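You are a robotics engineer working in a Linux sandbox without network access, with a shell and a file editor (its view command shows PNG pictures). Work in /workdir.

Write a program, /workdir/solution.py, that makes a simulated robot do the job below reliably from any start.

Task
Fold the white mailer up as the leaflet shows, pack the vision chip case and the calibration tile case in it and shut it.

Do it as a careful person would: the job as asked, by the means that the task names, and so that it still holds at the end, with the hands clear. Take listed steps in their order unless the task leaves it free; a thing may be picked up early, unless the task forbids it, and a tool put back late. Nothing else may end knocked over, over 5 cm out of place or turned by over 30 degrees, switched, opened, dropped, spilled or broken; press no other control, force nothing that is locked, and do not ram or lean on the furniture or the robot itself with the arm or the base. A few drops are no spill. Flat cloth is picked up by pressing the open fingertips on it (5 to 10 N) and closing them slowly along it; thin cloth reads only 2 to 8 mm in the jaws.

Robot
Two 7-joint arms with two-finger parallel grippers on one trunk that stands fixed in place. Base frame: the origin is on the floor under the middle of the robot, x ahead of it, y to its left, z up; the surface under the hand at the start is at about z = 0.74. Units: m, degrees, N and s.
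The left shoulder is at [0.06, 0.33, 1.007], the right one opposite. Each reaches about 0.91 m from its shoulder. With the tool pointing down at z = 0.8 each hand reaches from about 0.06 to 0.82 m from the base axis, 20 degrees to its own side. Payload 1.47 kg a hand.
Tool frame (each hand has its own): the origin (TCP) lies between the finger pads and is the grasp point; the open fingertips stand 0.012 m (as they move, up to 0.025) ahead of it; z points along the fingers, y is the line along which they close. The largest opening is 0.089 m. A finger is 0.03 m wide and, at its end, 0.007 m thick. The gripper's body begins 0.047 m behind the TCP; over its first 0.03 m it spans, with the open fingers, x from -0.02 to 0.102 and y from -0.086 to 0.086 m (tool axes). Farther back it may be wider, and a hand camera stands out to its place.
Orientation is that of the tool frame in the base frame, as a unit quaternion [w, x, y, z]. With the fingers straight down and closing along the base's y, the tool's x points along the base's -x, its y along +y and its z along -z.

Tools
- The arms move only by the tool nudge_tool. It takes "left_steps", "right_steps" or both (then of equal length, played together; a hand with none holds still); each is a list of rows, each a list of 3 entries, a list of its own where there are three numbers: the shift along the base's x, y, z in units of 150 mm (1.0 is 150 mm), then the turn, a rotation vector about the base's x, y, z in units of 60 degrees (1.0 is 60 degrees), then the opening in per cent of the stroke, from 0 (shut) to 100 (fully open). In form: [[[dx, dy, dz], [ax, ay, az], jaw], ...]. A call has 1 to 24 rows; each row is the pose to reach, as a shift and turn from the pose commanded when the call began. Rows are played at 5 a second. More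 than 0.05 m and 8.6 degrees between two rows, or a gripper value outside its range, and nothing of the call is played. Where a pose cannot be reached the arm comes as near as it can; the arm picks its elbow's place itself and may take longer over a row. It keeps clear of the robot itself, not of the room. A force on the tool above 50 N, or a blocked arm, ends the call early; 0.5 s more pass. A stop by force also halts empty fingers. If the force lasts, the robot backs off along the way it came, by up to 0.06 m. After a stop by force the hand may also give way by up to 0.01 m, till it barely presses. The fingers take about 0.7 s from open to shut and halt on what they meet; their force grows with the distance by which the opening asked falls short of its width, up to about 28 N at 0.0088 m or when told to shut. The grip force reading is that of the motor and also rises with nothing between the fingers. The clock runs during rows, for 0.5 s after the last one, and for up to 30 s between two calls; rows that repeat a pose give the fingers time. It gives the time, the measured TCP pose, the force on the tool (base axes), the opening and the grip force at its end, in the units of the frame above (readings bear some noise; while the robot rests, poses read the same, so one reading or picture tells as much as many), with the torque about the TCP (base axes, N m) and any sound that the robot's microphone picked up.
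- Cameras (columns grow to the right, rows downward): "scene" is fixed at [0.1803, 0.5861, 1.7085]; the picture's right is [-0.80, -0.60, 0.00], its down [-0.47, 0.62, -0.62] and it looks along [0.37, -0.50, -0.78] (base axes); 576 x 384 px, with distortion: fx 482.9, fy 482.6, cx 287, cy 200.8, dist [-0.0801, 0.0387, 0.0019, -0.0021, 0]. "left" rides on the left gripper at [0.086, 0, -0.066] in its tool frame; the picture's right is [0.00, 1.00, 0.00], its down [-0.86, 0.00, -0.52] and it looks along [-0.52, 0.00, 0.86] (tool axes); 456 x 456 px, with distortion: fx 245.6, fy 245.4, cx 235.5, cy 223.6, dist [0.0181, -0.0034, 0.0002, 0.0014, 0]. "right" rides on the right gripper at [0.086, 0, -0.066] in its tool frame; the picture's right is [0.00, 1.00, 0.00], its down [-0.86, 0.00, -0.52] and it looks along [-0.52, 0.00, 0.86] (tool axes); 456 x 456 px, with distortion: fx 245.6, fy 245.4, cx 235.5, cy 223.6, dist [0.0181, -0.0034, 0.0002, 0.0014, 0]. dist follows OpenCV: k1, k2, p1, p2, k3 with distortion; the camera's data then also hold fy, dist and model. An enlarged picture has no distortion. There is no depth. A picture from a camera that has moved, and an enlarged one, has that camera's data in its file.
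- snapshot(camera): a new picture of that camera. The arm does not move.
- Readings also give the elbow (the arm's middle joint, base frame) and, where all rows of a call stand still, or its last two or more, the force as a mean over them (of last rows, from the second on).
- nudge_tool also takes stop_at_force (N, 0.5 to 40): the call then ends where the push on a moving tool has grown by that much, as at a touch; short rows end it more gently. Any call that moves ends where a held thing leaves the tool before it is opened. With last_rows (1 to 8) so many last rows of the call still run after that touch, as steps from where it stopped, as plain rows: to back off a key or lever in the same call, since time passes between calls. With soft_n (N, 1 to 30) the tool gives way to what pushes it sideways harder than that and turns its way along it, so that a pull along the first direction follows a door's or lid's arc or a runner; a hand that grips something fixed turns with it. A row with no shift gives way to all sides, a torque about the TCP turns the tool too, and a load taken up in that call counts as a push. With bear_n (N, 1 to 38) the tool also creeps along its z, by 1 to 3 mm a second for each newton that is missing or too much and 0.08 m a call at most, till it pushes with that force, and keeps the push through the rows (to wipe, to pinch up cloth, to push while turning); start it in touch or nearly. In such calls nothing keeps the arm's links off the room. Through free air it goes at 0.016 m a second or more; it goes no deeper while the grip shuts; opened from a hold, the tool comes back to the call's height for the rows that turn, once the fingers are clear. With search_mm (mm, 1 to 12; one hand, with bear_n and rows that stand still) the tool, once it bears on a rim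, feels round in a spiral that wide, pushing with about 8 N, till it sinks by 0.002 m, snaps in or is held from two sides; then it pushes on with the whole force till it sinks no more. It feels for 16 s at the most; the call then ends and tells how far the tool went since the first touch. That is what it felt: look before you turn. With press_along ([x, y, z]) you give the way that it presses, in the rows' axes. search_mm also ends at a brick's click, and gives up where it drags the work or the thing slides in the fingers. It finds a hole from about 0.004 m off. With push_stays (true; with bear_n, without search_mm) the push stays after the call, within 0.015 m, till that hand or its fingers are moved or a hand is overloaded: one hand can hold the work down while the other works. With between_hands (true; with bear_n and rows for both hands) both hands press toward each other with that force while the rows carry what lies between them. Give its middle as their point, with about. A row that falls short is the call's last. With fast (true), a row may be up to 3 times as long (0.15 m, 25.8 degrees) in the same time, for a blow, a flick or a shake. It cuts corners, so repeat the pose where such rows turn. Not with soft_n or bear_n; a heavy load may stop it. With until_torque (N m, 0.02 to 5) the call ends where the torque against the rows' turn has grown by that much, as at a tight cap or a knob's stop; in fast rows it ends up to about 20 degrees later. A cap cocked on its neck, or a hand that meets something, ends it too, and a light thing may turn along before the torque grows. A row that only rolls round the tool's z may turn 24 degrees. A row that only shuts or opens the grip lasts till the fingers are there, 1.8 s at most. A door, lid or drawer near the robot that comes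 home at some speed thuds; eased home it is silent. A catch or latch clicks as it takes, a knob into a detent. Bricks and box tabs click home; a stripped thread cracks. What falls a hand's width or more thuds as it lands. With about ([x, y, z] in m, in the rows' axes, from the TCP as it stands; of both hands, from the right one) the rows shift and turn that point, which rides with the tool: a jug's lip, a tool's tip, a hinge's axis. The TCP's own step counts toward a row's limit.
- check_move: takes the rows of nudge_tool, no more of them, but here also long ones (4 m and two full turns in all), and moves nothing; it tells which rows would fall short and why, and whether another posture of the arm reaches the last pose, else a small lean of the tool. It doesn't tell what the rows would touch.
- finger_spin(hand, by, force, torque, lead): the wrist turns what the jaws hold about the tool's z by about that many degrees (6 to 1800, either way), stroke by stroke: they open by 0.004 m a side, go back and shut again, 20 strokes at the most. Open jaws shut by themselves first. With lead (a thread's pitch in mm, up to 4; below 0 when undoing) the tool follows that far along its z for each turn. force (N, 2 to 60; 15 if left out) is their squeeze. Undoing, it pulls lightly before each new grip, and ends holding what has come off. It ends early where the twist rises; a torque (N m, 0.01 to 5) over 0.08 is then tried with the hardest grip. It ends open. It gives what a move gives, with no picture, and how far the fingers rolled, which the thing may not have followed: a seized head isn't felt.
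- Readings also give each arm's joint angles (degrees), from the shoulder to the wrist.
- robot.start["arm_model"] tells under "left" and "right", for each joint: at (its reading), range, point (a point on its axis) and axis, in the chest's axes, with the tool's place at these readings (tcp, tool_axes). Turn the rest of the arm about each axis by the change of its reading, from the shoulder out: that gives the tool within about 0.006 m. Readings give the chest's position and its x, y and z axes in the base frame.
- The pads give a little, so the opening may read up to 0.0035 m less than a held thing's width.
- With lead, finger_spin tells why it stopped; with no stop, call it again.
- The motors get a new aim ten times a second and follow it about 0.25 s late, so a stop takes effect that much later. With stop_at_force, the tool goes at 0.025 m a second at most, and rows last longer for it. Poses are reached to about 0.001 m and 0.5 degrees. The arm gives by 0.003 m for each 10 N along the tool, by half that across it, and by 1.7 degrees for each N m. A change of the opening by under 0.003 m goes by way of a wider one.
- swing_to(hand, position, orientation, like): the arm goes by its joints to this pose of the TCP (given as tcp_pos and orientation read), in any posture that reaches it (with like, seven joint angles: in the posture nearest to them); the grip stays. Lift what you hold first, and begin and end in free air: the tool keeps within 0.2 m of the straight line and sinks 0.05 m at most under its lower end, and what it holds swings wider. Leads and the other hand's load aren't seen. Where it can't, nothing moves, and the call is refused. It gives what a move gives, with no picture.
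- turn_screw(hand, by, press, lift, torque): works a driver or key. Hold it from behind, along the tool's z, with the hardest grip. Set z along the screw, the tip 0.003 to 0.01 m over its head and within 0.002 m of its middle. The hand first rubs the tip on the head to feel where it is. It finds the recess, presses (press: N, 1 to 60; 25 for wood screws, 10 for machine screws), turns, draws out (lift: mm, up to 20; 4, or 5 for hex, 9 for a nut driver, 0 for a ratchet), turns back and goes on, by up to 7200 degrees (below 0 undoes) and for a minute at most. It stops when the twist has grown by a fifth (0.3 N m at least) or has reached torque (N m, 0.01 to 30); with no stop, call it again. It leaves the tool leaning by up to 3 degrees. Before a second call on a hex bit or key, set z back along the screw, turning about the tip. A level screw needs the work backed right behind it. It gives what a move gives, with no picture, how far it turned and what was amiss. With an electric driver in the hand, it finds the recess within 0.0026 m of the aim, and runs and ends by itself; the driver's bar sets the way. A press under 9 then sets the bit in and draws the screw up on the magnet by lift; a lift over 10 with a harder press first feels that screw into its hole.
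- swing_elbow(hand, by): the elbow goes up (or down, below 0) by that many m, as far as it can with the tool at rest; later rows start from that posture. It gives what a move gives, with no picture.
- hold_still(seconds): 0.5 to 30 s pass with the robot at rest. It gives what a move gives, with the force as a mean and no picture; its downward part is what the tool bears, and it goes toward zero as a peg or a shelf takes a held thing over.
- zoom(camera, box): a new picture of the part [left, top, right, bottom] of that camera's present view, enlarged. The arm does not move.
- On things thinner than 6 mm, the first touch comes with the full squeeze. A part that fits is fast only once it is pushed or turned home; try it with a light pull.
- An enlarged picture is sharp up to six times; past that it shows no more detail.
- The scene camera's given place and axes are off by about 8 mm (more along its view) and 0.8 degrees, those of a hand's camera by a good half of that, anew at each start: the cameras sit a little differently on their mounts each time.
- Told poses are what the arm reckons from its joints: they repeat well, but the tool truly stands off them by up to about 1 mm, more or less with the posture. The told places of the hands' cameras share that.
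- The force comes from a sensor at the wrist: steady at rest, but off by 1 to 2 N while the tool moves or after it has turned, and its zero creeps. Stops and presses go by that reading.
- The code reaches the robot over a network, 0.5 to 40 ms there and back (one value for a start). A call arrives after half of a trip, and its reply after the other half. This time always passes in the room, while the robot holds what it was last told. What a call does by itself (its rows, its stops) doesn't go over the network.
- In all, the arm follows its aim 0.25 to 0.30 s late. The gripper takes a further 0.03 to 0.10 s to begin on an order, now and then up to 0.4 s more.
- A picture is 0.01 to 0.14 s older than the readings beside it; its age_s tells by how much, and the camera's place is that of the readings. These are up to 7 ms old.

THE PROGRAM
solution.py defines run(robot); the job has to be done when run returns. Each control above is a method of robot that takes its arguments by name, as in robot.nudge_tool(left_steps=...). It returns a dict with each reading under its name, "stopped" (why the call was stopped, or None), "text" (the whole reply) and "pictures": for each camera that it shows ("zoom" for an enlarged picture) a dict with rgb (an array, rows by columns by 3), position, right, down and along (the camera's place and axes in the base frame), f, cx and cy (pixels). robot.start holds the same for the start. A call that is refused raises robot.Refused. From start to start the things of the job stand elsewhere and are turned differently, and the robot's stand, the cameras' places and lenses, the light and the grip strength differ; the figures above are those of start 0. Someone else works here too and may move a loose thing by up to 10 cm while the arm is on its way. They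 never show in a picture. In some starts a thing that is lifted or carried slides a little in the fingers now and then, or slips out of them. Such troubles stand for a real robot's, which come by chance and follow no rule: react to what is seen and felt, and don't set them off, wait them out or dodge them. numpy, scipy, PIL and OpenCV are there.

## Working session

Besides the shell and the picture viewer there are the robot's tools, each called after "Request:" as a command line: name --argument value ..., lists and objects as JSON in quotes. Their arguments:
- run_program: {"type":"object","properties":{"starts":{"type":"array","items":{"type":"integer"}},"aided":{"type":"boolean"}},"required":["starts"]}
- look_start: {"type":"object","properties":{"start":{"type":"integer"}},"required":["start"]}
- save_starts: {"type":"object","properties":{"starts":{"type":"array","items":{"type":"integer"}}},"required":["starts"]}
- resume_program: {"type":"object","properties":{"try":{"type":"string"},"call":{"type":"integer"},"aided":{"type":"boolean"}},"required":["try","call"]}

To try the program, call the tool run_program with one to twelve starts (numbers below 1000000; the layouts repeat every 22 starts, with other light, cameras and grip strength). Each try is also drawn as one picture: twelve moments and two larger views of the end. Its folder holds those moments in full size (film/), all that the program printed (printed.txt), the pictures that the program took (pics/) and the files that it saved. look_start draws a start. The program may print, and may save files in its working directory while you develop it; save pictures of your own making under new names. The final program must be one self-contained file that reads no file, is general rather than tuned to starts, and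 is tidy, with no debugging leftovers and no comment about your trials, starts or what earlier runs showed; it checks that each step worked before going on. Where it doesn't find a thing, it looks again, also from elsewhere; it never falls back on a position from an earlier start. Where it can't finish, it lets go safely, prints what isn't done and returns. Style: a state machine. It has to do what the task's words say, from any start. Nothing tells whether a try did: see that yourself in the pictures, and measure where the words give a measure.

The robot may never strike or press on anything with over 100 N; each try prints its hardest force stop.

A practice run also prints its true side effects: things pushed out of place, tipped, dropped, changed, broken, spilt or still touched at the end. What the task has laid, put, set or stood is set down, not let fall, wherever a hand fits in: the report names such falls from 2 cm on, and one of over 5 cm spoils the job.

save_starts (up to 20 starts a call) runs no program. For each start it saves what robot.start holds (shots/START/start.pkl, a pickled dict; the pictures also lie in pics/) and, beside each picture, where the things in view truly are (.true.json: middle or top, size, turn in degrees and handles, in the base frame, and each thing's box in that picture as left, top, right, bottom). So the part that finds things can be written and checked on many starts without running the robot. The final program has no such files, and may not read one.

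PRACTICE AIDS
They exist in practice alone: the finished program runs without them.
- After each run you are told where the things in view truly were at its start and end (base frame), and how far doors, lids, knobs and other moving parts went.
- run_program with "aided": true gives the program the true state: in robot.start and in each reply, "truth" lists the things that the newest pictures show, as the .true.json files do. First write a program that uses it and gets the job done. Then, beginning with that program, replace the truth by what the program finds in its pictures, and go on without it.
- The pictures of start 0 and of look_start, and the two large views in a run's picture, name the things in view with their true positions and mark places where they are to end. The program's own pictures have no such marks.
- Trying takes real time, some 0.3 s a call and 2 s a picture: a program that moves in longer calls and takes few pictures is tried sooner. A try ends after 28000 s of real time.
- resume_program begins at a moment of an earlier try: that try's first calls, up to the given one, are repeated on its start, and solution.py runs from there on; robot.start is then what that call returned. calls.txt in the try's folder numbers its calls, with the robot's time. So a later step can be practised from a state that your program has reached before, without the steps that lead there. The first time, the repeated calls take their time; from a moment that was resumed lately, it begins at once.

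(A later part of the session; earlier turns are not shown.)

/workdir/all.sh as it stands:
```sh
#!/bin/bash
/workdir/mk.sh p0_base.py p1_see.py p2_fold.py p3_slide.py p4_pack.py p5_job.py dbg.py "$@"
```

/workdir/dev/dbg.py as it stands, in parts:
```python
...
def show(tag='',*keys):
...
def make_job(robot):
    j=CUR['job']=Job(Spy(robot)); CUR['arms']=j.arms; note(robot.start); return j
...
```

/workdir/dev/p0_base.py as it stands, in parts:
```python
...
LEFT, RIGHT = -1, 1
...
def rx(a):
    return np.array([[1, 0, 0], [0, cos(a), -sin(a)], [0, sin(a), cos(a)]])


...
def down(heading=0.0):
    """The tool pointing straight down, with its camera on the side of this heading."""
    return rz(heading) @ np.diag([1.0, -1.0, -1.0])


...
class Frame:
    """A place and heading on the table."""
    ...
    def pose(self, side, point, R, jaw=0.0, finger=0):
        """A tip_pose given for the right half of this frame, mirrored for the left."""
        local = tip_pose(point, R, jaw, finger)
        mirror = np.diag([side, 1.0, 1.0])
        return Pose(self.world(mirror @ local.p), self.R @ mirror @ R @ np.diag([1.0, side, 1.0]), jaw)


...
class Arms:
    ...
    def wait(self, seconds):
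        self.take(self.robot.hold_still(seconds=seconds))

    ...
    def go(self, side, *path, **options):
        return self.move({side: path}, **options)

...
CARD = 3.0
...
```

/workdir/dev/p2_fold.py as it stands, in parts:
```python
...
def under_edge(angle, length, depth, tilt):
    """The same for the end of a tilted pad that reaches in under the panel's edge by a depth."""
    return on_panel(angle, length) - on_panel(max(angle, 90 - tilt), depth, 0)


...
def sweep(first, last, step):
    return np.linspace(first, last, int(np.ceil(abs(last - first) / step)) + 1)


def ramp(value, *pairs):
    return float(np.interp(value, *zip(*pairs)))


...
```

View /workdir/view/a.png

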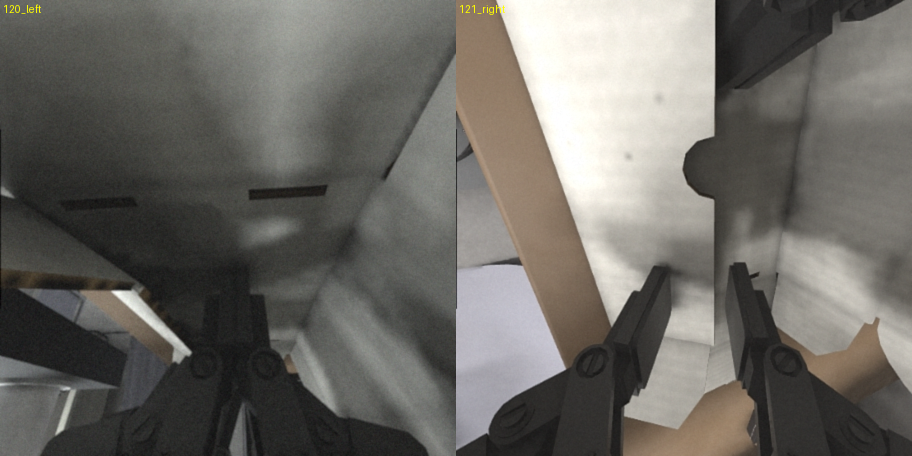

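```bash
cd /workdir; for s in 052_start24 052_start49 046_start37; do echo "#### $s"; awk '/== fold the left ears/,/== raise the left/' runs/$s/log.txt | grep -vE "^ (j|press)" | cut -c1-200 | grep -E "look|==|^(90|flat|1[0-9][0-9] |squeeze|upright|drawn|hold|rest|curled|TROUBLE| !)" | head -62; done
```

```text
#### 052_start24
== fold the left ears in 2.0 1.0
hold 220.7 l[-216 -13 130] F[1 0.8 -0.6] r[36 -61 32]w3 F[1.5 -3.4 12.4] @493,19,-90 
rest 232.8 l[-217 -15 130] F[1.4 0.8 -0.7] r[35 -61 31]w3 F[0.2 -0.7 8.4] @494,19,-90 lfe=93
rest 244.9 l[-216 -14 130] F[0.9 0.9 -0.7] r[35 -61 30]w3 F[-0.7 -0.5 6.8] @494,19,-90 lbe=80 lfe=88
 look8 251.2 [490.5 17.2 -90.3] err [-1.5 -0.8 -0.3] mis0.001 back=68/68 front=80/79 lfe=90/88 lbe=80/80
== fold the right ears in -11.0 -2.0
hold 262.5 l[-37 -59 31]w3 F[-0.5 -3.2 10.5] r[214 -11 130] F[-0.3 0.1 0] @491,20,-90 
rest 275.4 l[-36 -59 30]w3 F[-0 -0.4 8] r[216 -13 130] F[-0.9 -0.1 -0.2] @492,21,-90 rfe=90
rest 287.3 l[-37 -59 30]w3 F[-0.5 -1.3 8.3] r[215 -11 129] F[-0.5 -0.1 0.3] @492,20,-90 rbe=81
 look9 293.8 [488.8 21.4 -90] err [-1.2 -0.6 0] mis0.001 back=69/68 front=81/79 rfe=99/90 rbe=81/81
== raise the right side wall -12.0 -5.0
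hold 305.2 l[-36 -59 31]w3 F[-2.5 -2.5 9.2] r[215 -11 130] F[-0.7 -0.2 0.1] @491,21,-90 
rest 319.1 l[-36 -59 30]w3 F[-0.8 -0.6 6.7] r[216 -11 130] F[-0.2 -0.4 -0.2] @491,21,-90 ri=1 ro=45 rt=1
 look10 325.5 [488.9 21.6 -89.9] err [-1.1 -0.4 0.1] mis0.001 back=67/66 ro=47/44
== roll the right inner wall in -12.0 -2.0
hold 339.9 l[-77 60 80]w3 F[-1.6 -0.6 10.3] r[212 -5 130] F[-0.8 -0.2 -0.2] @485,17,-90 back=89 lid=4
90 346.4 l[-76 60 80]w3 F[-1.9 -0.7 10.3] r[119 -4 104] F[0.1 0.6 1.4] @485,18,-90 rbe=89 ri=4 ro=86 rt=4
flat 350.3 l[-77 59 80]w3 F[-2 -0.7 9.7] r[77 -2 52]w60 F[-1 0.2 3.4] @484,18,-91 rfe=96 ri=28 ro=90 rt=72
112 351.5 l[-77 59 80]w3 F[-2.2 -0.9 10] r[78 -1 46]w58 F[-1.2 0.9 3.1] @484,18,-91 rfe=94 ri=40 rt=70
122 352.8 l[-77 59 80]w3 F[-1.7 -0.7 10.1] r[80 -1 39]w55 F[-0.5 0.4 2.9] @484,18,-91 rfe=93 ri=52 rt=69
131 354.0 l[-77 59 80]w3 F[-2 -0.9 10] r[82 -1 34]w51 F[-0.8 -0 3.4] @484,18,-91 ri=62
141 354.7 l[-77 58 80]w3 F[-2 -1 10] r[86 -2 30]w45 F[-1 0.8 3.5] @485,18,-91 ri=72 rt=66
151 355.6 l[-77 58 80]w3 F[-1.9 -0.9 10.4] r[89 -2 27]w44 F[-0.9 1 3.2] @485,18,-91 ri=81 rt=64
161 356.9 l[-77 58 80]w3 F[-1.8 -0.7 9.9] r[93 -1 25]w35 F[0.7 1.2 4.3] @485,18,-91 ri=91
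170 358.1 l[-76 60 80]w3 F[-1.7 -0.8 9.8] r[97 -2 25]w26 F[2 0.1 6.2] @485,18,-90 front=81 ri=102 rt=62
180 358.8 l[-76 60 80]w3 F[-2 -0.9 9.8] r[101 -3 24]w20 F[1.8 0.6 6] @485,18,-90 rbe=91 ri=111
squeeze 359.5 l[-76 60 80]w3 F[-2.4 -1 10.1] r[102 -2 24]w15 F[4.8 -0.1 5.2] @485,18,-90 rfe=90 ri=118
upright 360.6 l[-76 58 80]w3 F[-3 -1.1 10.3] r[100 -1 23]w9 F[4.2 1.2 3.2] @485,19,-91 rt=60
drawn 362.9 l[-76 58 80]w3 F[-2.8 -0.5 10] r[100 0 17]w10 F[7.6 -2.8 16.9] @485,19,-91 
squeeze 364.0 l[-79 59 81]w3 F[-7 -2.8 11.3] r[101 1 23]w12 F[3.6 1.6 2.6] @484,19,-91 tilt2 lo=2
upright 365.1 l[-77 60 80]w3 F[-4.7 -1.7 10.9] r[99 -0 21]w10 F[3 2.6 1.3] @483,19,-91 tilt1 
drawn 367.4 l[-76 59 80]w3 F[-3.3 -1.7 9.6] r[100 0 16]w10 F[7.7 -3.5 15.9] @484,20,-91 
squeeze 368.3 l[-80 59 81]w3 F[-7.9 -2.5 11.2] r[100 1 24]w12 F[4.2 1.7 3.1] @484,19,-91 tilt2 
upright 369.4 l[-78 61 80]w3 F[-4.7 -1.3 10.9] r[99 -0 21]w10 F[2.3 2.4 0.8] @483,19,-91 tilt2 
drawn 371.7 l[-76 59 80]w3 F[-3.3 -1.5 9.1] r[100 -0 16]w10 F[7.2 -4.1 14.7] @484,20,-91 
squeeze 372.6 l[-78 59 81]w3 F[-7.5 -2.4 10.5] r[101 1 23]w12 F[3.7 1.9 2.2] @484,20,-91 tilt2 
upright 373.8 l[-78 61 80]w3 F[-4.5 -0.9 10.5] r[99 -0 21]w10 F[2.9 1.9 1.3] @483,19,-91 tilt2 
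drawn 376.1 l[-76 60 80]w3 F[-3.2 -1.9 9.6] r[100 1 16]w10 F[7 -3.4 14.3] @483,20,-91 
rest 392.9 l[-76 59 80]w3 F[-0.4 -1 8.4] r[210 -5 130] F[-0.6 -0.4 -0.3] @485,16,-90 ri=71
 look11 401.8 [481.3 17.4 -89.9] err [-2.7 0.4 0.1] mis0.007 back=76/75 ro=47/51 rt=89/37 ri=90/71
TROUBLE it is not done yet
== roll the right inner wall in -14.0 -8.0
hold 416.3 l[-76 59 80]w3 F[-1.4 -1.2 9.4] r[208 2 130] F[-0.6 -0.3 0.2] @478,14,-90 back=89 lid=4
 ! 422.8 [the right forearm leant on something, up to 32 N, stopped in row 20 (right hand): the arm was blocked (forearm on something outside); the commanded pose is now the measured one]
TROUBLE a move was stopped in row 20 (right hand): the arm was blocked (forearm on something outside); the commanded pose is now the measured one
 ! 424.5 [the right forearm leant on something, up to 16 N, stopped in row 6 (right hand): the arm was blocked; the commanded pose is now the measured one]
TROUBLE a move was stopped in row 6 (right hand): the arm was blocked; the commanded pose is now the measured one
 ! 426.1 [the right forearm leant on something, up to 41 N, stopped in row 5 (right hand): the arm was blocked (forearm on something outside); the commanded pose is now the measured one]
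TROUBLE a move was stopped in row 5 (right hand): the arm was blocked (forearm on something outside); the commanded pose is now the measured one
 ! 430.2 [the right forearm leant on something, up to 13 N]
 look12 430.2 [362.9 -127.1 39.4] err [-27.1 -92.1 39.4] mis0.149 back=84/67 ro=-26/50 rt=84/37 ri=87/70
 ! 441.3 [the right forearm leant on something, up to 15 N]
 look13 447.2 [697.6 -420.4 -16.9] err [94.6 -686.4 -111.9] mis0.178 back=84/67 ro=88/50 rt=89/37 ri=90/70
 look14 458.1 [368.7 -123.9 41.8] err [-21.3 -86.9 40.8] mis0.149 back=84/67 ro=-15/50 rt=84/37 ri=90/70
TROUBLE the mailer is not to be seen
 look15 467.9 [367.4 -123.8 39] err [-22.6 -87.8 38] mis0.147 back=86/67 ro=-33/50 rt=84/37 ri=92/70
 look16 478.8 [696.8 -422 -17.5] err [93.8 -687 -108.5] mis0.155 back=84/67 ro=88/50 rt=89/37 ri=90/70
 look17 489.1 [369.5 -122.1 38.8] err [-20.5 -86.1 37.8] mis0.146 back=86/67 ro=-45/50 rt=77/37 ri=86/70
TROUBLE the mailer is not to be seen
 look18 501.2 [406.6 -86.6 46.5] err [16.6 -49.6 46.5] mis0.155 back=98/67 ro=98/50 rt=106/37 ri=87/70
 look19 512.3 [696 -424.2 -18.1] err [93 -689.2 -111.1] mis0.169 back=84/67 ro=88/50 rt=89/37 ri=90/70
 look20 524.4 [372.3 -120.6 40.1] err [-17.7 -84.6 39.1] mis0.140 back=87/67 ro=-33/50 rt=76/37 ri=94/70
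#### 052_start49
== fold the left ears in 2.0 7.0
hold 256.2 l[-213 -10 130] F[0.5 -0.1 -0.3] r[40 -58 31]w3 F[1.5 -3.2 11.3] @490,22,-90 
rest 267.9 l[-213 -12 130] F[0.2 -0 -0.3] r[39 -58 31]w3 F[0.4 -1.2 7.8] @491,22,-90 lfe=92
rest 279.4 l[-214 -11 130] F[0.2 0.3 -0.2] r[39 -58 31]w3 F[0.1 -0.9 7.9] @491,22,-90 lbe=83
 look9 285.8 [489.4 18.6 -90] err [-0.6 -2.4 -0] mis0.002 back=69/68 front=80/80 lfe=97/92 lbe=84/83
== fold the right ears in -16.0 3.0
hold 301.8 l[-34 -59 31]w3 F[-0.4 -3.1 9.8] r[218 -10 130] F[-0.2 0.1 -0.1] @490,23,-90 
rest 313.6 l[-34 -60 30]w3 F[-0.2 -0.7 7.7] r[218 -13 130] F[-0.3 -0.1 -0.2] @492,23,-90 rfe=90
rest 325.1 l[-34 -60 29]w3 F[-0.4 -0.2 5.7] r[218 -13 130] F[-0.7 0.1 -0.2] @492,23,-90 rbe=80
 look10 331.6 [490.3 20.7 -89.9] err [-0.7 -2.3 0.1] mis0.001 back=70/69 front=82/80 rfe=92/90 rbe=81/80
== raise the right side wall -4.0 -5.0
hold 343.2 l[-34 -59 31]w3 F[-1.9 -2.3 9.7] r[219 -11 130] F[-0.7 0.4 -0.2] @491,24,-90 
rest 357.1 l[-34 -59 30]w3 F[-0.9 -1.2 8.1] r[217 -11 130] F[-0.3 -0.2 -0.3] @491,22,-90 rbe=80 ri=1 ro=44 rt=1
 look11 363.4 [489.9 20.2 -89.9] err [-1.1 -2.8 0.1] mis0.001 back=67/66 ro=46/44
== roll the right inner wall in -2.0 -2.0
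hold 378.1 l[-76 59 80]w3 F[-1.6 -0.4 10.3] r[212 -7 130] F[-0.5 -0.4 -0.4] @486,17,-90 back=89 lid=4
90 384.7 l[-75 59 80]w3 F[-1.4 -0.3 10] r[120 -4 104] F[0.5 0.1 0.2] @486,17,-90 rbe=89 ri=4 ro=86 rt=4
flat 388.7 l[-76 59 80]w3 F[-1.4 -0.1 9.3] r[79 -2 53]w60 F[0.7 0.2 2.1] @485,17,-91 rfe=96 ri=30 ro=90 rt=71
112 390.0 l[-75 60 80]w3 F[-1.1 0.2 9.2] r[79 -3 46]w58 F[0.7 -0.1 1.6] @485,17,-90 ri=38 rt=73
122 391.3 l[-75 60 80]w3 F[-1.5 -0.1 9.5] r[80 -3 39]w55 F[-0.1 0.1 1.9] @485,17,-90 ri=49
131 392.1 l[-75 60 80]w3 F[-1.5 -0.3 9.6] r[83 -3 35]w51 F[-0.3 0.6 2] @485,17,-90 rfe=93 ri=59 rt=72
141 393.4 l[-75 60 80]w3 F[-1.2 0.3 9.4] r[85 -3 31]w50 F[-0.5 0.1 1.1] @485,17,-90 rfe=91 ri=67 ro=89
151 394.2 l[-75 60 80]w3 F[-1.5 0.2 9.6] r[89 -3 27]w42 F[-0.5 0.9 1.7] @485,17,-90 rfe=93 ri=77
161 395.5 l[-75 60 80]w3 F[-1.3 0.3 9.4] r[94 -3 25]w33 F[2 -0.5 4.3] @485,17,-90 front=82 ri=88 ro=90 rt=69
170 396.3 l[-75 60 80]w3 F[-0.9 0.6 9.5] r[101 -2 24]w21 F[5.4 -0.3 4.1] @485,17,-90 rbe=91 ri=104
180 398.4 l[-75 60 80]w3 F[-0.7 0.8 8.2] r[102 -2 23]w17 F[4.7 -0.7 4.4] @485,17,-90 rfe=91 ri=113 rt=65
squeeze 399.9 l[-75 61 80]w3 F[-2.2 -0.1 9.5] r[103 -3 23]w16 F[4.3 0.7 2.2] @485,18,-90 ri=116
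upright 401.7 l[-75 61 80]w3 F[-2.6 -0.1 9.4] r[100 -3 24]w9 F[4.2 0.6 2] @485,18,-90 ri=119 rt=61
drawn 404.0 l[-75 60 81]w3 F[-2.8 0.3 9.2] r[100 -2 17]w9 F[8.4 -2.6 15.4] @486,18,-90 ri=116 rt=64
squeeze 405.0 l[-78 59 81]w3 F[-5.8 -2 10.5] r[102 -1 22]w13 F[3.7 1 0.3] @485,19,-91 tilt2 lo=2 ri=114 rt=66
upright 406.3 l[-77 61 80]w3 F[-3.3 0.4 9.1] r[100 -1 21]w10 F[2.7 1.9 -1.5] @484,18,-91 tilt1 ri=119 rt=61
drawn 408.7 l[-76 59 80]w3 F[-3.1 -0.8 9.4] r[100 -0 17]w10 F[8.1 -3.6 13.3] @485,19,-91 
squeeze 409.7 l[-78 60 81]w3 F[-6.3 -2 10.2] r[102 -0 22]w13 F[4.1 1.3 -0.2] @484,19,-91 tilt2 ri=114 rt=66
upright 410.8 l[-76 61 81]w3 F[-3.8 -0.5 9.4] r[100 -1 21]w10 F[2.7 1.6 -1.8] @484,19,-91 tilt2 ri=119 rt=61
drawn 413.2 l[-75 59 80]w3 F[-2.8 -0.6 9.2] r[100 -0 16]w10 F[9.1 -4.2 13.1] @485,19,-91 
squeeze 414.2 l[-78 59 81]w3 F[-6.2 -2 10.6] r[102 -1 22]w13 F[4 1.4 -0.5] @485,19,-91 tilt2 ri=114 rt=66
upright 415.4 l[-77 61 81]w3 F[-3.9 0.5 9.1] r[100 -1 21]w10 F[4 1.2 -2.5] @484,19,-91 tilt2 ri=119 rt=61
drawn 417.8 l[-76 59 80]w3 F[-3.1 -0.6 9.4] r[100 -0 16]w10 F[7.7 -3.9 11.3] @485,19,-91 
rest 430.9 l[-75 60 80]w3 F[0.1 -0 8.5] r[211 -4 130] F[-0.5 0.3 0.1] @485,16,-90 ri=71 ro=51
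 look12 439.9 [482.1 13.8 -89.9] err [-1.9 -2.2 0.1] mis0.008 back=76/75 ro=47/50 rt=87/39 ri=90/71
TROUBLE it is not done yet
== roll the right inner wall in -4.0 -5.0
hold 454.9 l[-75 59 81]w3 F[-0.4 -0.4 10.6] r[206 2 130] F[-0.2 0.1 -0.4] @478,11,-90 back=88 lid=5
 ! 461.7 [the right forearm leant on something, up to 45 N, stopped in row 20 (right hand): the arm was blocked (forearm on something outside); the commanded pose is now the measured one]
TROUBLE a move was stopped in row 20 (right hand): the arm was blocked (forearm on something outside); the commanded pose is now the measured one
 ! 463.8 [the right forearm leant on something, up to 21 N, stopped in row 7 (right hand): the arm was blocked (forearm on something outside); the commanded pose is now the measured one]
TROUBLE a move was stopped in row 7 (right hand): the arm was blocked (forearm on something outside); the commanded pose is now the measured one
 ! 465.3 [the right forearm leant on something, up to 37 N, stopped in row 4 (right hand): the arm was blocked (forearm on something outside); the commanded pose is now the measured one]
TROUBLE a move was stopped in row 4 (right hand): the arm was blocked (forearm on something outside); the commanded pose is now the measured one
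 ! 469.5 [the right forearm leant on something, up to 13 N]
 look13 469.5 [377 -121.6 41.7] err [-13 -82.6 41.7] mis0.194 back=91/67 ro=54/50 rt=90/39 ri=90/70
 ! 478.5 [the right forearm leant on something, up to 19 N]
 look14 484.6 [698 -429.9 -20.9] err [94 -694.9 -112.9] mis0.054 back=84/67 ro=90/50 rt=90/39 ri=90/70
 ! 496.2 [left hand out of reach, approached as far as the arm can: row 15 (row 15: the arm is stretched; short by 0.005 m and 1.0 degrees)]
TROUBLE a pose was out of reach
 ! 497.2 [left hand out of reach, approached as far as the arm can: row 1 (row 1: the arm is stretched; short by 0.036 m and 4.0 degrees)]
TROUBLE a pose was out of reach
 ! 498.0 [left hand out of reach, approached as far as the arm can: row 1 (row 1: the arm is stretched; short by 0.037 m and 4.0 degrees)]
TROUBLE a pose was out of reach
#### 046_start37
== fold the left ears in 3.0 5.0
hold 244.7 l[-214 -12 130] F[-0 -0.1 -0.2] r[38 -59 31]w3 F[0.1 -2 8.9] @492,21,-90 
rest 256.3 l[-215 -14 130] F[-0.1 0.1 -0.1] r[38 -60 30]w3 F[-0 -0.6 7.7] @493,20,-90 lfe=92
rest 270.1 l[-214 -12 130] F[-0.5 -0.1 -0.3] r[38 -60 30]w3 F[1.6 -0.4 7] @493,20,-90 lbe=81 lfe=90
 look9 277.5 [489.8 18.5 -90] err [-0.2 -0.5 0] mis0.002 back=68/68 front=84/82 lfe=97/90 lbe=85/81
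== fold the right ears in -12.0 -2.0
hold 289.0 l[-36 -59 31]w3 F[-0.4 -2.7 9.6] r[216 -11 130] F[0.3 -0 -0.1] @491,21,-90 
rest 300.8 l[-37 -59 30]w3 F[-0 -0.7 8.3] r[216 -12 130] F[0.3 -0.7 0.7] @492,21,-90 rfe=90
rest 312.3 l[-37 -59 30]w3 F[-0.4 -0.4 6.9] r[216 -12 130] F[0.1 -0.3 0.2] @492,21,-90 rbe=81
 look10 318.7 [490.2 20.9 -90] err [-0.8 -1.1 0] mis0.001 back=69/69 front=84/82 rfe=97/90 rbe=83/81
== raise the right side wall -12.0 -6.0
hold 329.8 l[-36 -59 30]w3 F[-1.5 -2.9 8.8] r[217 -11 130] F[-0.1 -0.5 0.4] @491,22,-90 
rest 343.7 l[-37 -59 30]w3 F[-0.1 -0.2 6.9] r[216 -11 131] F[-0 -1 0.6] @491,21,-90 rbe=81 ri=1 ro=45 rt=1
 look11 350.1 [489.8 20.1 -90.1] err [-0.2 -0.9 -0.1] mis0.001 back=67/66 ro=47/45
== roll the right inner wall in -12.0 -4.0
hold 364.8 l[-75 60 80]w3 F[0.7 -0.7 8.4] r[212 -6 130] F[0.3 -0.4 0.2] @486,17,-90 back=89 lid=5
90 371.4 l[-75 61 80]w3 F[0.5 -0.3 8.7] r[119 -4 104] F[0.8 -0.8 -0.1] @485,17,-90 rbe=89 ri=4 ro=86 rt=4
flat 375.4 l[-76 59 80]w3 F[0.4 0.3 8.9] r[78 -2 53]w60 F[0.5 -0.8 2.2] @485,17,-91 ri=33 ro=90 rt=68
112 376.7 l[-76 59 80]w3 F[1.2 -0.8 9.6] r[79 -2 46]w58 F[-1.1 -0.2 1.4] @485,17,-91 ri=38 rt=72
122 378.0 l[-76 59 80]w3 F[0.4 -0.2 7.9] r[80 -2 40]w56 F[-0.1 -0.2 1.4] @485,17,-91 front=84 ri=40 rt=80
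131 379.4 l[-75 61 80]w3 F[0.7 -0.5 9.4] r[83 -3 35]w52 F[-0.2 -0.6 1.3] @485,17,-90 rt=87
141 380.2 l[-76 60 80]w3 F[0.8 0.4 7.5] r[85 -4 30]w47 F[-0.7 -0.1 1.9] @486,16,-90 ri=46 rt=91
151 381.5 l[-76 60 80]w3 F[0.7 -0.4 7.8] r[89 -4 26]w42 F[-0.9 0 1.3] @486,16,-90 ri=53 rt=93
161 382.9 l[-76 60 80]w3 F[0.5 -0.4 8.2] r[92 -4 25]w35 F[-0 -0.7 2.5] @486,16,-90 front=85 ri=58 rt=96
170 384.2 l[-76 60 80]w3 F[0.5 -0.6 8.2] r[95 -4 25]w29 F[0.1 -0.8 3.4] @486,16,-90 ri=72 rt=90
180 385.6 l[-75 60 80]w3 F[0.4 -0 8.3] r[99 -3 26]w21 F[0.8 -1 5.9] @486,17,-90 rbe=91 ri=98 rt=73
squeeze 386.7 l[-76 60 80]w3 F[-2.1 -1.2 9.7] r[102 -3 26]w14 F[4.8 -1.5 6.1] @486,17,-90 ri=109 rt=71
upright 388.5 l[-76 60 80]w3 F[-2 -1.2 10.2] r[99 -3 25]w9 F[4.1 0.2 5.8] @486,17,-90 
 ! 393.2 [heard: click, click]
rest 400.3 l[-76 60 80]w3 F[-0.9 0.1 10] r[212 -7 130] F[0.1 -0.4 0.1] @486,17,-90 
 look12 409.3 [483.4 16.2 -90.5] err [-1.6 -0.8 -0.5] mis0.002 back=89/89 ro=89/90
== raise the left side wall -15.0 -5.0
```

```bash
cd /workdir; for d in runs/0{40,46,49,52}_*; do echo "$(basename $d) $(grep -E '^ look' $d/log.txt | grep -oE 'front=[-0-9/]*' | head -4| tr '\n' ' ')"; done; sed -n 1,272p dev/p1_see.py
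```

```text
040_start22 
040_start23 front=94/1 front=79/1 front=84/1 front=85/1 
040_start25 front=35/34 front=93/90 front=93/90 front=93/90 
040_start26 front=90/1 front=88/1 front=90/1 front=90/1 
040_start28 front=40/87 front=88/87 front=89/87 front=89/88 
040_start29 front=87/86 front=87/86 front=88/86 front=89/86 
040_start31 front=88/87 front=89/87 front=89/87 front=89/88 
040_start32 front=89/87 front=89/87 front=89/87 front=90/88 
046_start22 front=88/86 front=88/87 front=89/87 front=89/87 
046_start23 front=89/87 front=89/87 front=90/87 front=90/88 
046_start26 front=89/87 front=89/87 front=90/87 front=90/88 
046_start33 front=88/87 front=88/87 front=89/87 front=89/88 
046_start34 front=89/86 front=89/87 front=89/87 front=90/87 
046_start36 front=89/87 front=88/87 front=89/87 front=90/88 
046_start37 front=83/81 front=84/82 front=84/82 front=91/90 
046_start38 front=91/88 front=91/88 front=91/88 front=91/89 
046_start39 front=28/87 front=89/87 front=89/87 front=90/88 
046_start41 front=89/87 front=90/87 front=90/87 front=90/88 
049_start24 front=86/86 front=86/86 front=86/86 front=88/86 
049_start30 front=90/88 front=90/88 front=90/88 front=91/88 
049_start35 front=89/87 front=90/87 front=90/87 front=91/88 
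049_start45 front=89/86 front=89/87 front=90/87 front=90/87 
049_start47 front=90/88 front=90/88 front=90/88 front=91/89 
049_start51 front=91/89 front=91/89 front=91/89 front=92/90 
052_start24 front=80/79 front=80/79 front=81/79 
052_start30 front=92/89 front=92/89 front=92/89 front=92/90 
052_start44 front=89/87 front=89/87 front=90/87 front=90/87 
052_start48 front=93/90 front=93/90 front=93/90 front=92/89 
052_start49 front=80/79 front=80/80 front=82/80 
052_start50 front=88/87 front=88/87 front=89/87 front=90/88 
052_start53 front=84/82 front=85/82 front=86/82 front=92/90 
052_start54 front=90/88 front=91/88 front=91/89 front=91/89 
052_start62 front=88/87 front=87/87 front=88/87 front=89/88 
def frame_of(state):
    return Frame(state["x"], state["y"], state["yaw"])


def mailer_shapes(state, eye):
    """The corners of each panel's white face toward an eye, with the creases bent as the state has them."""
    frame = frame_of(state)
    placed, faces = {None: (frame.R, frame.origin)}, []
    for name, panel in PANELS.items():
        R, shift = placed[panel.parent]
        bend = cv2.Rodrigues(panel.axis * np.radians(state.get(name, 0.0)))[0]
        R, shift = placed[name] = R @ bend, shift + R @ (panel.pivot - bend @ panel.pivot)
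        corners, normal = panel.outline @ R.T + shift, R[:, 2]
        faces.append(corners + normal * np.sign((eye - corners[0]) @ normal) * CARD / 2)
    return faces


def case_corners(frame, size):
    return frame.world(vec(*itertools.product((-0.5, 0.5), (-0.5, 0.5), (0, 1))) * size)


# ---------------------------------------------------------------- seeing

# A "state" is a dict of what is known: the table's edge, a thing's place, its creases, the cameras' mounts.
PLACE = ["x", "y", "yaw"]
SCALES = [(4, 4.0), (4, 1.5), (2, 1.2)]  # by how much a picture is shrunk and then blurred
FREE_DEPTH = 450.0  # of the table in front of the leaflet
MOUNT = {side: [(side, index) for index in range(6)] for side in HAND}


def blur(image, sigma):
    return cv2.GaussianBlur(np.float32(image), (0, 0), sigma)


class View:
    """A hand camera's picture, with its pixels told apart by how their colour differs from the table's."""

    def __init__(self, side, picture, jaw):
        self.side = side
        self.position = 1000 * vec(*picture["position"])
        self.axes = vec(picture["right"], picture["down"], picture["along"])
        self.focal, self.centre = vec(picture["f"], picture["fy"]), vec(picture["cx"], picture["cy"])
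        lens = np.diag([*self.focal, 1.0])
        lens[:2, 2] = self.centre
        rgb = blur(cv2.undistort(np.ascontiguousarray(picture["rgb"]), lens, vec(*picture["dist"])), 0.7) + 1
        self.open = self.past_fingers(rgb.shape[:2], jaw)
        warmth, light = np.log(rgb[..., 0] / rgb[..., 2]), rgb.mean(axis=2)
        smooth = blur(warmth, 3)
        wood = self.open & (smooth > np.percentile(smooth[self.open], 93) - 0.12)
        warmth, light = warmth - np.median(warmth[wood]), light / np.median(light[wood])
        self.table = np.clip((warmth + 0.26) / 0.16, 0, 1) * (light > 0.4)
        self.blue = (warmth < -0.62) & (light > 0.4)
        speck = 2 * round(1500 / (self.position[2] - TABLE_Z + 40)) + 1  # pixels; wider than the tile's white squares
        body = cv2.morphologyEx(light, cv2.MORPH_OPEN, cv2.getStructuringElement(cv2.MORPH_ELLIPSE, (speck, speck)))
        squares = (light - body > 0.45) & (blur(self.blue, speck / 2) < 0.05)
        chequer = blur(squares, speck / 3) > 0.2
        cool = [warmth < limit for limit in (-0.17, -0.22, -0.27)]
        dark = [cool[0] & ~self.blue & (body < limit) for limit in (1.3, 1.05, 0.85, 0.7, 0.6, 0.5)]
        rims = [dark[0] & (blur(chequer, speck / 2) > limit) for limit in (0.2, 0.08, 0.02)]  # for a tile in shadow
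        self.shades = {"blue": cool + [self.blue], "black": cool + dark + [rim | chequer for rim in dark[2:] + rims]}
        self.marks = {"blue": self.blue, "black": squares}

    def past_fingers(self, shape, jaw):
        """The pixels that the gripper does not hide."""
        mask = np.pad(np.ones(np.subtract(shape, 12), np.uint8), 6)
        pad = jaw / 2
        finger = vec((pad - 9, 6, 120), (pad + 18, 6, 120), (pad + 24, 33, 80), (pad + 80, 50, 70), (pad - 9, 75, 70))
        for side in HAND:
            pixels = finger[:, :2] * (side, 1) / finger[:, 2:] * self.focal + self.centre
            cv2.fillPoly(mask, [np.int32(pixels)], 0)
        mask[int(self.centre[1] + 0.7 * self.focal[1]):] = 0
        return mask > 0

    def camera(self, state):
        """The camera's place and axes, corrected for how it sits on its mount."""
        mount = vec(*[state.get(key, 0.0) for key in MOUNT[self.side]])
        return self.position + mount[:3] @ self.axes, cv2.Rodrigues(mount[3:] / 400)[0] @ self.axes

    def project(self, state, points):
        position, axes = self.camera(state)
        local = (points - position) @ axes.T
        return local[..., :2] / np.maximum(local[..., 2:], 20) * self.focal + self.centre

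    def ground(self, state, pixels, height=0.0):
        """Where the rays of these pixels come down to a height over the table."""
        position, axes = self.camera(state)
        rays = ((pixels - self.centre) / self.focal) @ axes[:2] + axes[2]
        return position + rays * (TABLE_Z + height - position[2]) / np.minimum(rays[..., 2:], -0.01)

    def draw(self, state, shapes, shrink=1, fine=3):
        """How much of each pixel these convex shapes cover."""
        size = np.floor_divide(self.open.shape, shrink)
        image = np.zeros(size * fine, np.uint8)
        pixels = np.int32(np.round(16 * ((self.project(state, np.vstack(shapes)) + 0.5) * fine / shrink - 0.5)))
        for corners in np.split(pixels, np.cumsum([len(shape) for shape in shapes[:-1]], dtype=int)):
            cv2.fillConvexPoly(image, cv2.convexHull(corners), 255, shift=4)
        return np.float32(cv2.resize(image, size[::-1], interpolation=cv2.INTER_AREA)) / 255


class Outline:
    """Fits a model to what is seen of a thing: per view, the pixels that show it and those that can tell."""

    def __init__(self, shapes, sights):
        self.shapes = shapes
        self.sights = {shrink: [(view, *(cv2.resize(np.float32(mask), None, fx=1 / shrink, fy=1 / shrink,
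                                                    interpolation=cv2.INTER_AREA) for mask in masks))
                                for view, *masks in sights] for shrink in (1, 2, 4)}

    def drawn(self, state, view, shrink):
        return view.draw(state, self.shapes(state, view.position), shrink)

    def errors(self, state, shrink):
        return [(self.drawn(state, view, shrink) - seen) * known for view, seen, known in self.sights[shrink]]

    def cost(self, state, shrink=4):
        return sum(float((error ** 2).sum()) for error in self.errors(state, shrink)) * shrink ** 2

    def misfit(self, state):
        """The wrong pixels on and near the model, as a share of its own."""
        wrong = area = 0.0
        for view, seen, known in self.sights[2]:
            model = self.drawn(state, view, 2)
            wrong += ((abs(model - seen) > 0.7) * known * cv2.dilate(model, np.ones((15, 15)))).sum()
            area += (model * known).sum()
        return (wrong + 5) / (area + 5)

    def fit(self, state, free, scales=SCALES):
        """Gauss-Newton steps on the blurred difference, from coarse to fine."""
        def residual(values):
            return np.concatenate([blur(error, sigma).ravel()
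                                   for error in self.errors({**state, **dict(zip(free, values))}, shrink)])

        first = values = vec(*[state.get(key, 0.0) for key in free])
        for shrink, sigma in scales:
            for _ in range(6):
                slopes = np.array([residual(values + step) - residual(values - step)
                                   for step in np.eye(len(free)) * shrink * 0.6], float) / (shrink * 1.2)
                prior = 0.02 / shrink ** 2
                step = np.linalg.solve(slopes @ slopes.T + prior * np.eye(len(free)),
                                       slopes @ residual(values) + prior * (values - first))
                values = values - step / max(1, abs(step).max() / (4 * shrink))
                if abs(step).max() < 0.1 * shrink:
                    break
        return {**state, **dict(zip(free, values))}


def table_edge(state, views):
    """The x of the table's near edge."""
    xs, firsts = np.arange(200.0, 620), []
    for view in views:
        rows = view.position[1] + view.side * np.arange(0, 260, 5)
        pixels = np.float32(view.project(state, np.stack(np.broadcast_arrays(xs, rows[:, None], TABLE_Z), axis=2)))
        table = cv2.remap(np.float32(view.table * view.open), pixels, None, cv2.INTER_LINEAR) > 0.65
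        table = cv2.morphologyEx(np.uint8(table), cv2.MORPH_OPEN, np.ones((3, 21)))
        firsts += [xs[row.argmax()] for row in table if row.any()]
    if len(firsts) < 15:
        raise Trouble("the table's edge is not to be seen")
    return float(np.percentile(firsts, 35))


def mailer_outline(state, views):
    sights = []
    for view in views:
        x, y, _ = np.moveaxis(view.ground(state, np.moveaxis(np.indices(view.open.shape)[::-1], 0, 2)), 2, 0)
        over_table = (x > state["edge"] + 4) & (x < state["edge"] + FREE_DEPTH) & (abs(y) < 490)
        sights.append((view, 1 - view.table, view.open & over_table & (blur(view.blue, 3) < 0.1)))
    return Outline(mailer_shapes, sights)


def find_mailer(state, views):
    """The mailer with the state's creases, wherever it lies and however it is turned."""
    outline = mailer_outline(state, views)

    def best_at(yaw):
        spots = itertools.product(state["edge"] + np.arange(40, 341, 60), np.arange(-240, 241, 60))
        return min(({**state, **dict(zip(PLACE, (*(spot - (rz(yaw) @ MIDDLE)[:2]), yaw)))} for spot in spots),
                   key=outline.cost)

    rough = [outline.fit(best_at(yaw), PLACE, SCALES[:1]) for yaw in state.get("yaw", 0) + np.arange(0, 360, 30)]
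    return outline.fit(min(rough, key=outline.cost), PLACE)


def find_case(state, view, case):
    """Where a case lies, if this view shows it."""
    found = []
    for shade in view.shades[case.colour]:
        blobs = np.uint8(blur(shade & view.open, 1.5) > 0.5)
        for hull in map(cv2.convexHull, cv2.findContours(blobs, cv2.RETR_LIST, cv2.CHAIN_APPROX_SIMPLE)[0]):
            (x, y), sides, yaw = cv2.minAreaRect(np.float32(view.ground(state, hull[:, 0], case.size[2] / 2)[:, :2]))
            seen = cv2.fillConvexPoly(np.zeros(shade.shape, np.uint8), hull, 1)
            if not 0 < x - state["edge"] < FREE_DEPTH or view.marks[case.colour][seen > 0].mean() < case.marks \
                    or not np.allclose(sorted(sides), sorted(case.size[:2]), rtol=0.55):
                continue
            outline = Outline(lambda guess, eye: [case_corners(frame_of(guess), case.size)], [(view, seen, view.open)])
            for turn in (0, 90):
                fitted = outline.fit({**state, "x": x, "y": y, "yaw": yaw + turn}, PLACE, SCALES[2:])
                found.append((outline.cost(fitted, 2) / seen.sum(), frame_of(fitted)))
    misfit, frame = min(found, key=lambda pair: pair[0], default=(1.0, None)); CUR['misfit']=misfit
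    return frame if misfit < 0.18 else None


def lookout(side, x=550.0, out=360.0, height=320.0, camera=90.0):
    """A pose from which a hand looks down and across the table."""
    return tip_pose((x, -side * out, TABLE_Z + height), down(-side * camera))


class Eyes:
    """Looks with the hand cameras and keeps the state."""

    def __init__(self, arms):
        self.arms = arms
        self.state = {}
        self.latest = None

    def view(self, side, *path):
        path = path or [self.arms.aim[side]]
        self.arms.go(side, *path, path[-1], path[-1])
        picture = self.arms.robot.snapshot(camera=HAND[side])["pictures"][HAND[side]]
        self.latest = View(side, picture, self.arms.measured(side).jaw)
        return self.latest

    def survey(self, ahead):
        """Finds the table's edge, the blank and how the cameras sit, from views that are shifted ahead by so much."""
        self.arms.move({side: [lookout(side, 550 + ahead)] for side in HAND})
        far, near = [self.view(side) for side in HAND], []
        state = {"edge": table_edge({}, far)}
        x = min(state["edge"] + 170, 600) + ahead
        for side in HAND:
            near += [self.view(side, lookout(side, *spot)) for spot in ((x, 90, 280), (x - 60, -40, 270, -130))]
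            self.arms.go(side, lookout(side))
        outline = mailer_outline(state, near + far)
        state = outline.fit(find_mailer(state, near[::2]), PLACE + MOUNT[LEFT] + MOUNT[RIGHT])
        if outline.misfit(state) > 0.03:
            raise Trouble("the flat mailer is not to be seen")
        self.state = {**state, "edge": table_edge(state, far)}

    def mailer(self, views, creases):
        """Brings the mailer's place and these creases up to date; tells whether the views show it."""
        outline, free = mailer_outline(self.state, views), PLACE + list(creases)

        def doubt(state):
            return outline.cost(state, 2) + sum(0.5 * abs(state[name] - likely) for name, likely in creases.items())

        def settle(state):
            state = outline.fit(outline.fit(state, PLACE, SCALES[:1]), free, SCALES[1:])
            for name, likely in creases.items():
                state = min(({**state, name: angle} for angle in (state[name], *range(0, likely + 20, 4))), key=doubt)
            return outline.fit(state, free, SCALES[2:])

        guesses = [{**self.state, **creases}, self.state]
        state = min(map(settle, guesses), key=doubt)
        if outline.misfit(state) > 0.03:
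            state = min([state] + [settle(find_mailer(guess, views)) for guess in guesses], key=doubt)
        show_fit(views[-1], state, outline, creases)
        if outline.misfit(state) > 0.1:
            return False
        self.state = state
        return True

    def case(self, case):
        """Looks for a case from one place after another."""
        edge = self.state["edge"]
        spots = [(550, 360), (min(edge + 300, 620), 260), (edge + 70, 200), (550, 430)]
        for side in (case.side, -case.side):
            for spot in spots:
                frame = find_case(self.state, self.view(side, lookout(side, *spot)), case)
                if frame:
                    return frame
            self.arms.go(side, lookout(side))
        raise Trouble(f"the {case.name} is not to be seen")
```

```bash
cd /workdir; cat > dev/e17.py <<'E'

def run(robot):
    LOG[0]=2
    j=make_job(robot); A=j.arms; box=j.folder.box=Frame(389.97533808818355,21.776105493974086,-89.77119408632541)
    def lifter(angle, length=60.0):
        tilt = ramp(angle, (20, 38), (90, 22))
        out, up = under_edge(angle, length, 12, tilt)
        return box.pose(RIGHT, (65, -59 - out, CARD / 2 + up), rx(tilt) @ down(180), 34, -1)
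    A.aim[RIGHT]=lifter(140)
    global log
    l0=log
    log=lambda *a: None if a[0]=='  j' else l0(*a)
    for top,t in ((150,6),(150,15),(150,30),(155,6),(155,15),(159,6),(163,6),(167,6)):
        A.go(RIGHT, *[lifter(a) for a in sweep(141, top-4, 3)])
        for a in (top-2,top): A.go(RIGHT,lifter(a))
        show(top); A.wait(t); show('held')
        A.go(RIGHT, *[lifter(a) for a in sweep(140, 75, 15)]); A.wait(1); show('rest')
        A.go(RIGHT, *[lifter(a) for a in sweep(80, 140, 6)])
E
./all.sh e17.py
```

```text
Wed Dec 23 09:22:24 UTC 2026
```

Request:
resume_program --try "052_start24" --call 84 --aided true

```text
start 24: the program crashed; ended at 334 s after 50 calls; force stops 1, the hardest at 50 N; side effects: loan box is still touched; loan box front is still touched; picture: runs/055_start24/film.png
truly, at the start (base frame, m): white mailer middle [0.432, 0.032, 0.741], turned -91.0 degrees; vision chip case middle [0.533, 0.439, 0.749], turned -28.0 degrees; white mailer inside top [0.436, 0.032, 0.743], turned -91.0 degrees; calibration tile case middle [0.56, -0.304, 0.749], turned -4.0 degrees; white mailer left outer wall middle [0.435, 0.166, 0.741], turned to -0.0 degrees (shut 90.0, open 0.0); white mailer left wall top middle [0.435, 0.2, 0.741], turned to 0.0 degrees (shut 90.0, open 0.0); white mailer left inner wall middle [0.436, 0.233, 0.741], turned to 0.0 degrees (shut 90.0, open 0.0); white mailer left front ear middle [0.346, 0.16, 0.741], turned to -0.0 degrees (shut 90.0, open 0.0); white mailer right inner wall middle [0.428, -0.169, 0.741], turned to 0.0 degrees (shut 90.0, open 0.0); white mailer right wall top middle [0.429, -0.136, 0.741], turned to 0.0 degrees (shut 90.0, open 0.0); white mailer left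 back ear middle [0.523, 0.157, 0.741], turned to 0.0 degrees (shut 90.0, open 0.0); white mailer right outer wall middle [0.43, -0.102, 0.741], turned to -0.0 degrees (shut 90.0, open 0.0); white mailer right back ear middle [0.518, -0.096, 0.741], turned to 0.0 degrees (shut 90.0, open 0.0); white mailer right front ear middle [0.342, -0.092, 0.741], turned to -0.0 degrees (shut 90.0, open 0.0); white mailer front wall middle [0.343, 0.034, 0.741], turned to 0.0 degrees (shut 90.0, open 0.0); white mailer back wall middle [0.522, 0.031, 0.741], turned to -0.0 degrees (shut 90.0, open 0.0)
truly, at the end (base frame, m): white mailer middle [0.405, 0.022, 0.741], turned -83.0 degrees; vision chip case middle [0.533, 0.439, 0.749], turned -28.0 degrees; white mailer inside top [0.409, 0.022, 0.743], turned -83.0 degrees; calibration tile case middle [0.519, -0.335, 0.749], turned -3.0 degrees; white mailer front wall middle [0.369, 0.017, 0.762], turned to 138.5 degrees (shut 90.0, open 0.0); white mailer right front ear middle [0.38, -0.108, 0.765], turned to -13.1 degrees (shut 90.0, open 0.0); white mailer back wall middle [0.474, 0.03, 0.77], turned to 70.0 degrees (shut 90.0, open 0.0); white mailer right outer wall middle [0.422, -0.111, 0.742], turned to 0.4 degrees (shut 90.0, open 0.0); white mailer left front ear middle [0.349, 0.141, 0.765], turned to -13.1 degrees (shut 90.0, open 0.0); white mailer left outer wall middle [0.389, 0.155, 0.742], turned to 0.5 degrees (shut 90.0, open 0.0); white mailer left back ear middle [0.458, 0.155, 0.769], turned to -0.0 degrees (shut 90.0, open 0.0); white mailer right wall top middle [0.426, -0.145, 0.742], turned to -0.0 degrees (shut 90.0, open 0.0); white mailer right back ear middle [0.489, -0.095, 0.769], turned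 to 0.0 degrees (shut 90.0, open 0.0); white mailer left wall top middle [0.385, 0.188, 0.742], turned to -0.0 degrees (shut 90.0, open 0.0); white mailer lid middle [0.503, 0.034, 0.853], turned to 0.6 degrees (shut 90.0, open 0.0); white mailer left lid wing middle [0.49, 0.147, 0.854], turned to 0.0 degrees (shut 90.0, open 0.0)
truly, parts that move: white mailer left outer wall turns from 90 (shut) to 0 (open) degrees: -0 at the start, -0 to 0.5 on the way, 0.5 at the end; white mailer left wall top turns from 90 (shut) to 0 (open) degrees: 0 at the start, 0 to 0 on the way, -0 at the end; white mailer left inner wall turns from 90 (shut) to 0 (open) degrees: 0 at the start, 0 to 0 on the way, -0 at the end; white mailer left front ear turns from 90 (shut) to 0 (open) degrees: -0 at the start, -27.9 to 0.2 on the way, -13.1 at the end; white mailer right inner wall turns from 90 (shut) to 0 (open) degrees: 0 at the start, 0 to 0 on the way, 0 at the end; white mailer right wall top turns from 90 (shut) to 0 (open) degrees: 0 at the start, 0 to 0 on the way, -0 at the end; white mailer left back ear turns from 90 (shut) to 0 (open) degrees: 0 at the start, 0 to 0 on the way, -0 at the end; white mailer right outer wall turns from 90 (shut) to 0 (open) degrees: -0 at the start, -0 to 0.4 on the way, 0.4 at the end
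 rfe=-1
150 223.2 l[-35 10 8] F[2 3 18.3] r[62 -17 35]w35 F[0 -3.9 6.1] @399,20,-86 front=137 lfe=-4 rfe=-4
held 253.7 l[-35 10 8] F[1.8 2.9 18.3] r[62 -17 35]w35 F[-0.3 -3.4 5.6] @399,20,-86 
rest 256.9 l[-35 10 8] F[1.8 2.8 18.7] r[58 -70 55]w34 F[-0.2 0.1 -0.1] @399,20,-86 front=82 lfe=-1 rfe=-1
155 262.6 l[-35 10 8] F[2 3 18.2] r[61 -16 31]w36 F[0.6 -6.7 7.9] @399,20,-86 front=141 lfe=-12 rfe=-12
held 269.1 l[-36 10 8] F[1.8 3 18.4] r[61 -16 31]w36 F[0.7 -6.2 7.6] @399,20,-86 
rest 272.5 l[-35 10 8] F[1.8 2.8 18.5] r[58 -70 55]w34 F[-0.3 -0.1 -0.1] @399,20,-86 front=84 lfe=-0 rfe=-0
155 278.1 l[-36 10 8] F[1.8 2.9 18.5] r[61 -15 32]w35 F[0.5 -6.4 8.3] @399,20,-86 front=140 lfe=-11 rfe=-11
held 293.6 l[-36 10 8] F[1.7 2.9 18.3] r[61 -15 32]w35 F[0.1 -5.7 7.7] @399,20,-86 
rest 296.9 l[-36 10 8] F[1.4 2.8 18.7] r[58 -71 55]w34 F[-0.2 -0.3 0.1] @399,20,-86 front=84 lfe=-0 rfe=-0
159 302.7 l[-36 10 8] F[1.8 3.4 17.8] r[61 -16 29]w36 F[1.9 -8.8 9.4] @399,20,-86 front=143 lfe=-17 rfe=-17
held 309.2 l[-36 10 8] F[1.5 3.3 18.2] r[61 -16 28]w36 F[0.2 -7.1 8.2] @399,20,-86 lfe=-20 rfe=-20
rest 312.5 l[-36 10 8] F[1.3 2.7 18.6] r[58 -71 55]w34 F[-0.2 -0.1 0.1] @399,20,-86 front=86 lfe=-7 rfe=-7
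163 318.5 l[-35 10 8] F[1.4 3.6 17.9] r[62 -15 26]w36 F[0.7 -10.6 10.6] @399,21,-86 front=146 lfe=-26 rfe=-26
held 325.0 l[-35 10 8] F[1.3 3.7 17.7] r[62 -16 26]w36 F[0.3 -8.7 8.8] @400,21,-86 lfe=-28 rfe=-28
rest 328.3 l[-35 10 8] F[0.9 3.2 18.2] r[59 -72 55]w34 F[-0.3 -0.1 -0.3] @400,21,-86 front=88 lfe=-12 rfe=-12
 ! 333.7 [stopped in row 9 (left hand): the force on the tool passed its limit at 50 N (the readings are from after the stop); the commanded pose is now the mea]
Traceback (most recent call last):
  File "solution.py", line 1437, in run
    A.go(RIGHT, *[lifter(a) for a in sweep(141, top-4, 3)])
    ~~~~^^^^^^^^^^^^^^^^^^^^^^^^^^^^^^^^^^^^^^^^^^^^^^^^^^^
  File "solution.py", line 202, in go
    return self.move({side: path}, **options)
           ~~~~~~~~~^^^^^^^^^^^^^^^^^^^^^^^^^
  File "solution.py", line 231, in move
    raise Trouble(f"a move was {why}")
<run_path>.Trouble: a move was stopped in row 9 (left hand): the force on the tool passed its limit at 50 N (the readings are from after the stop); the commanded pose is now the measured one
```

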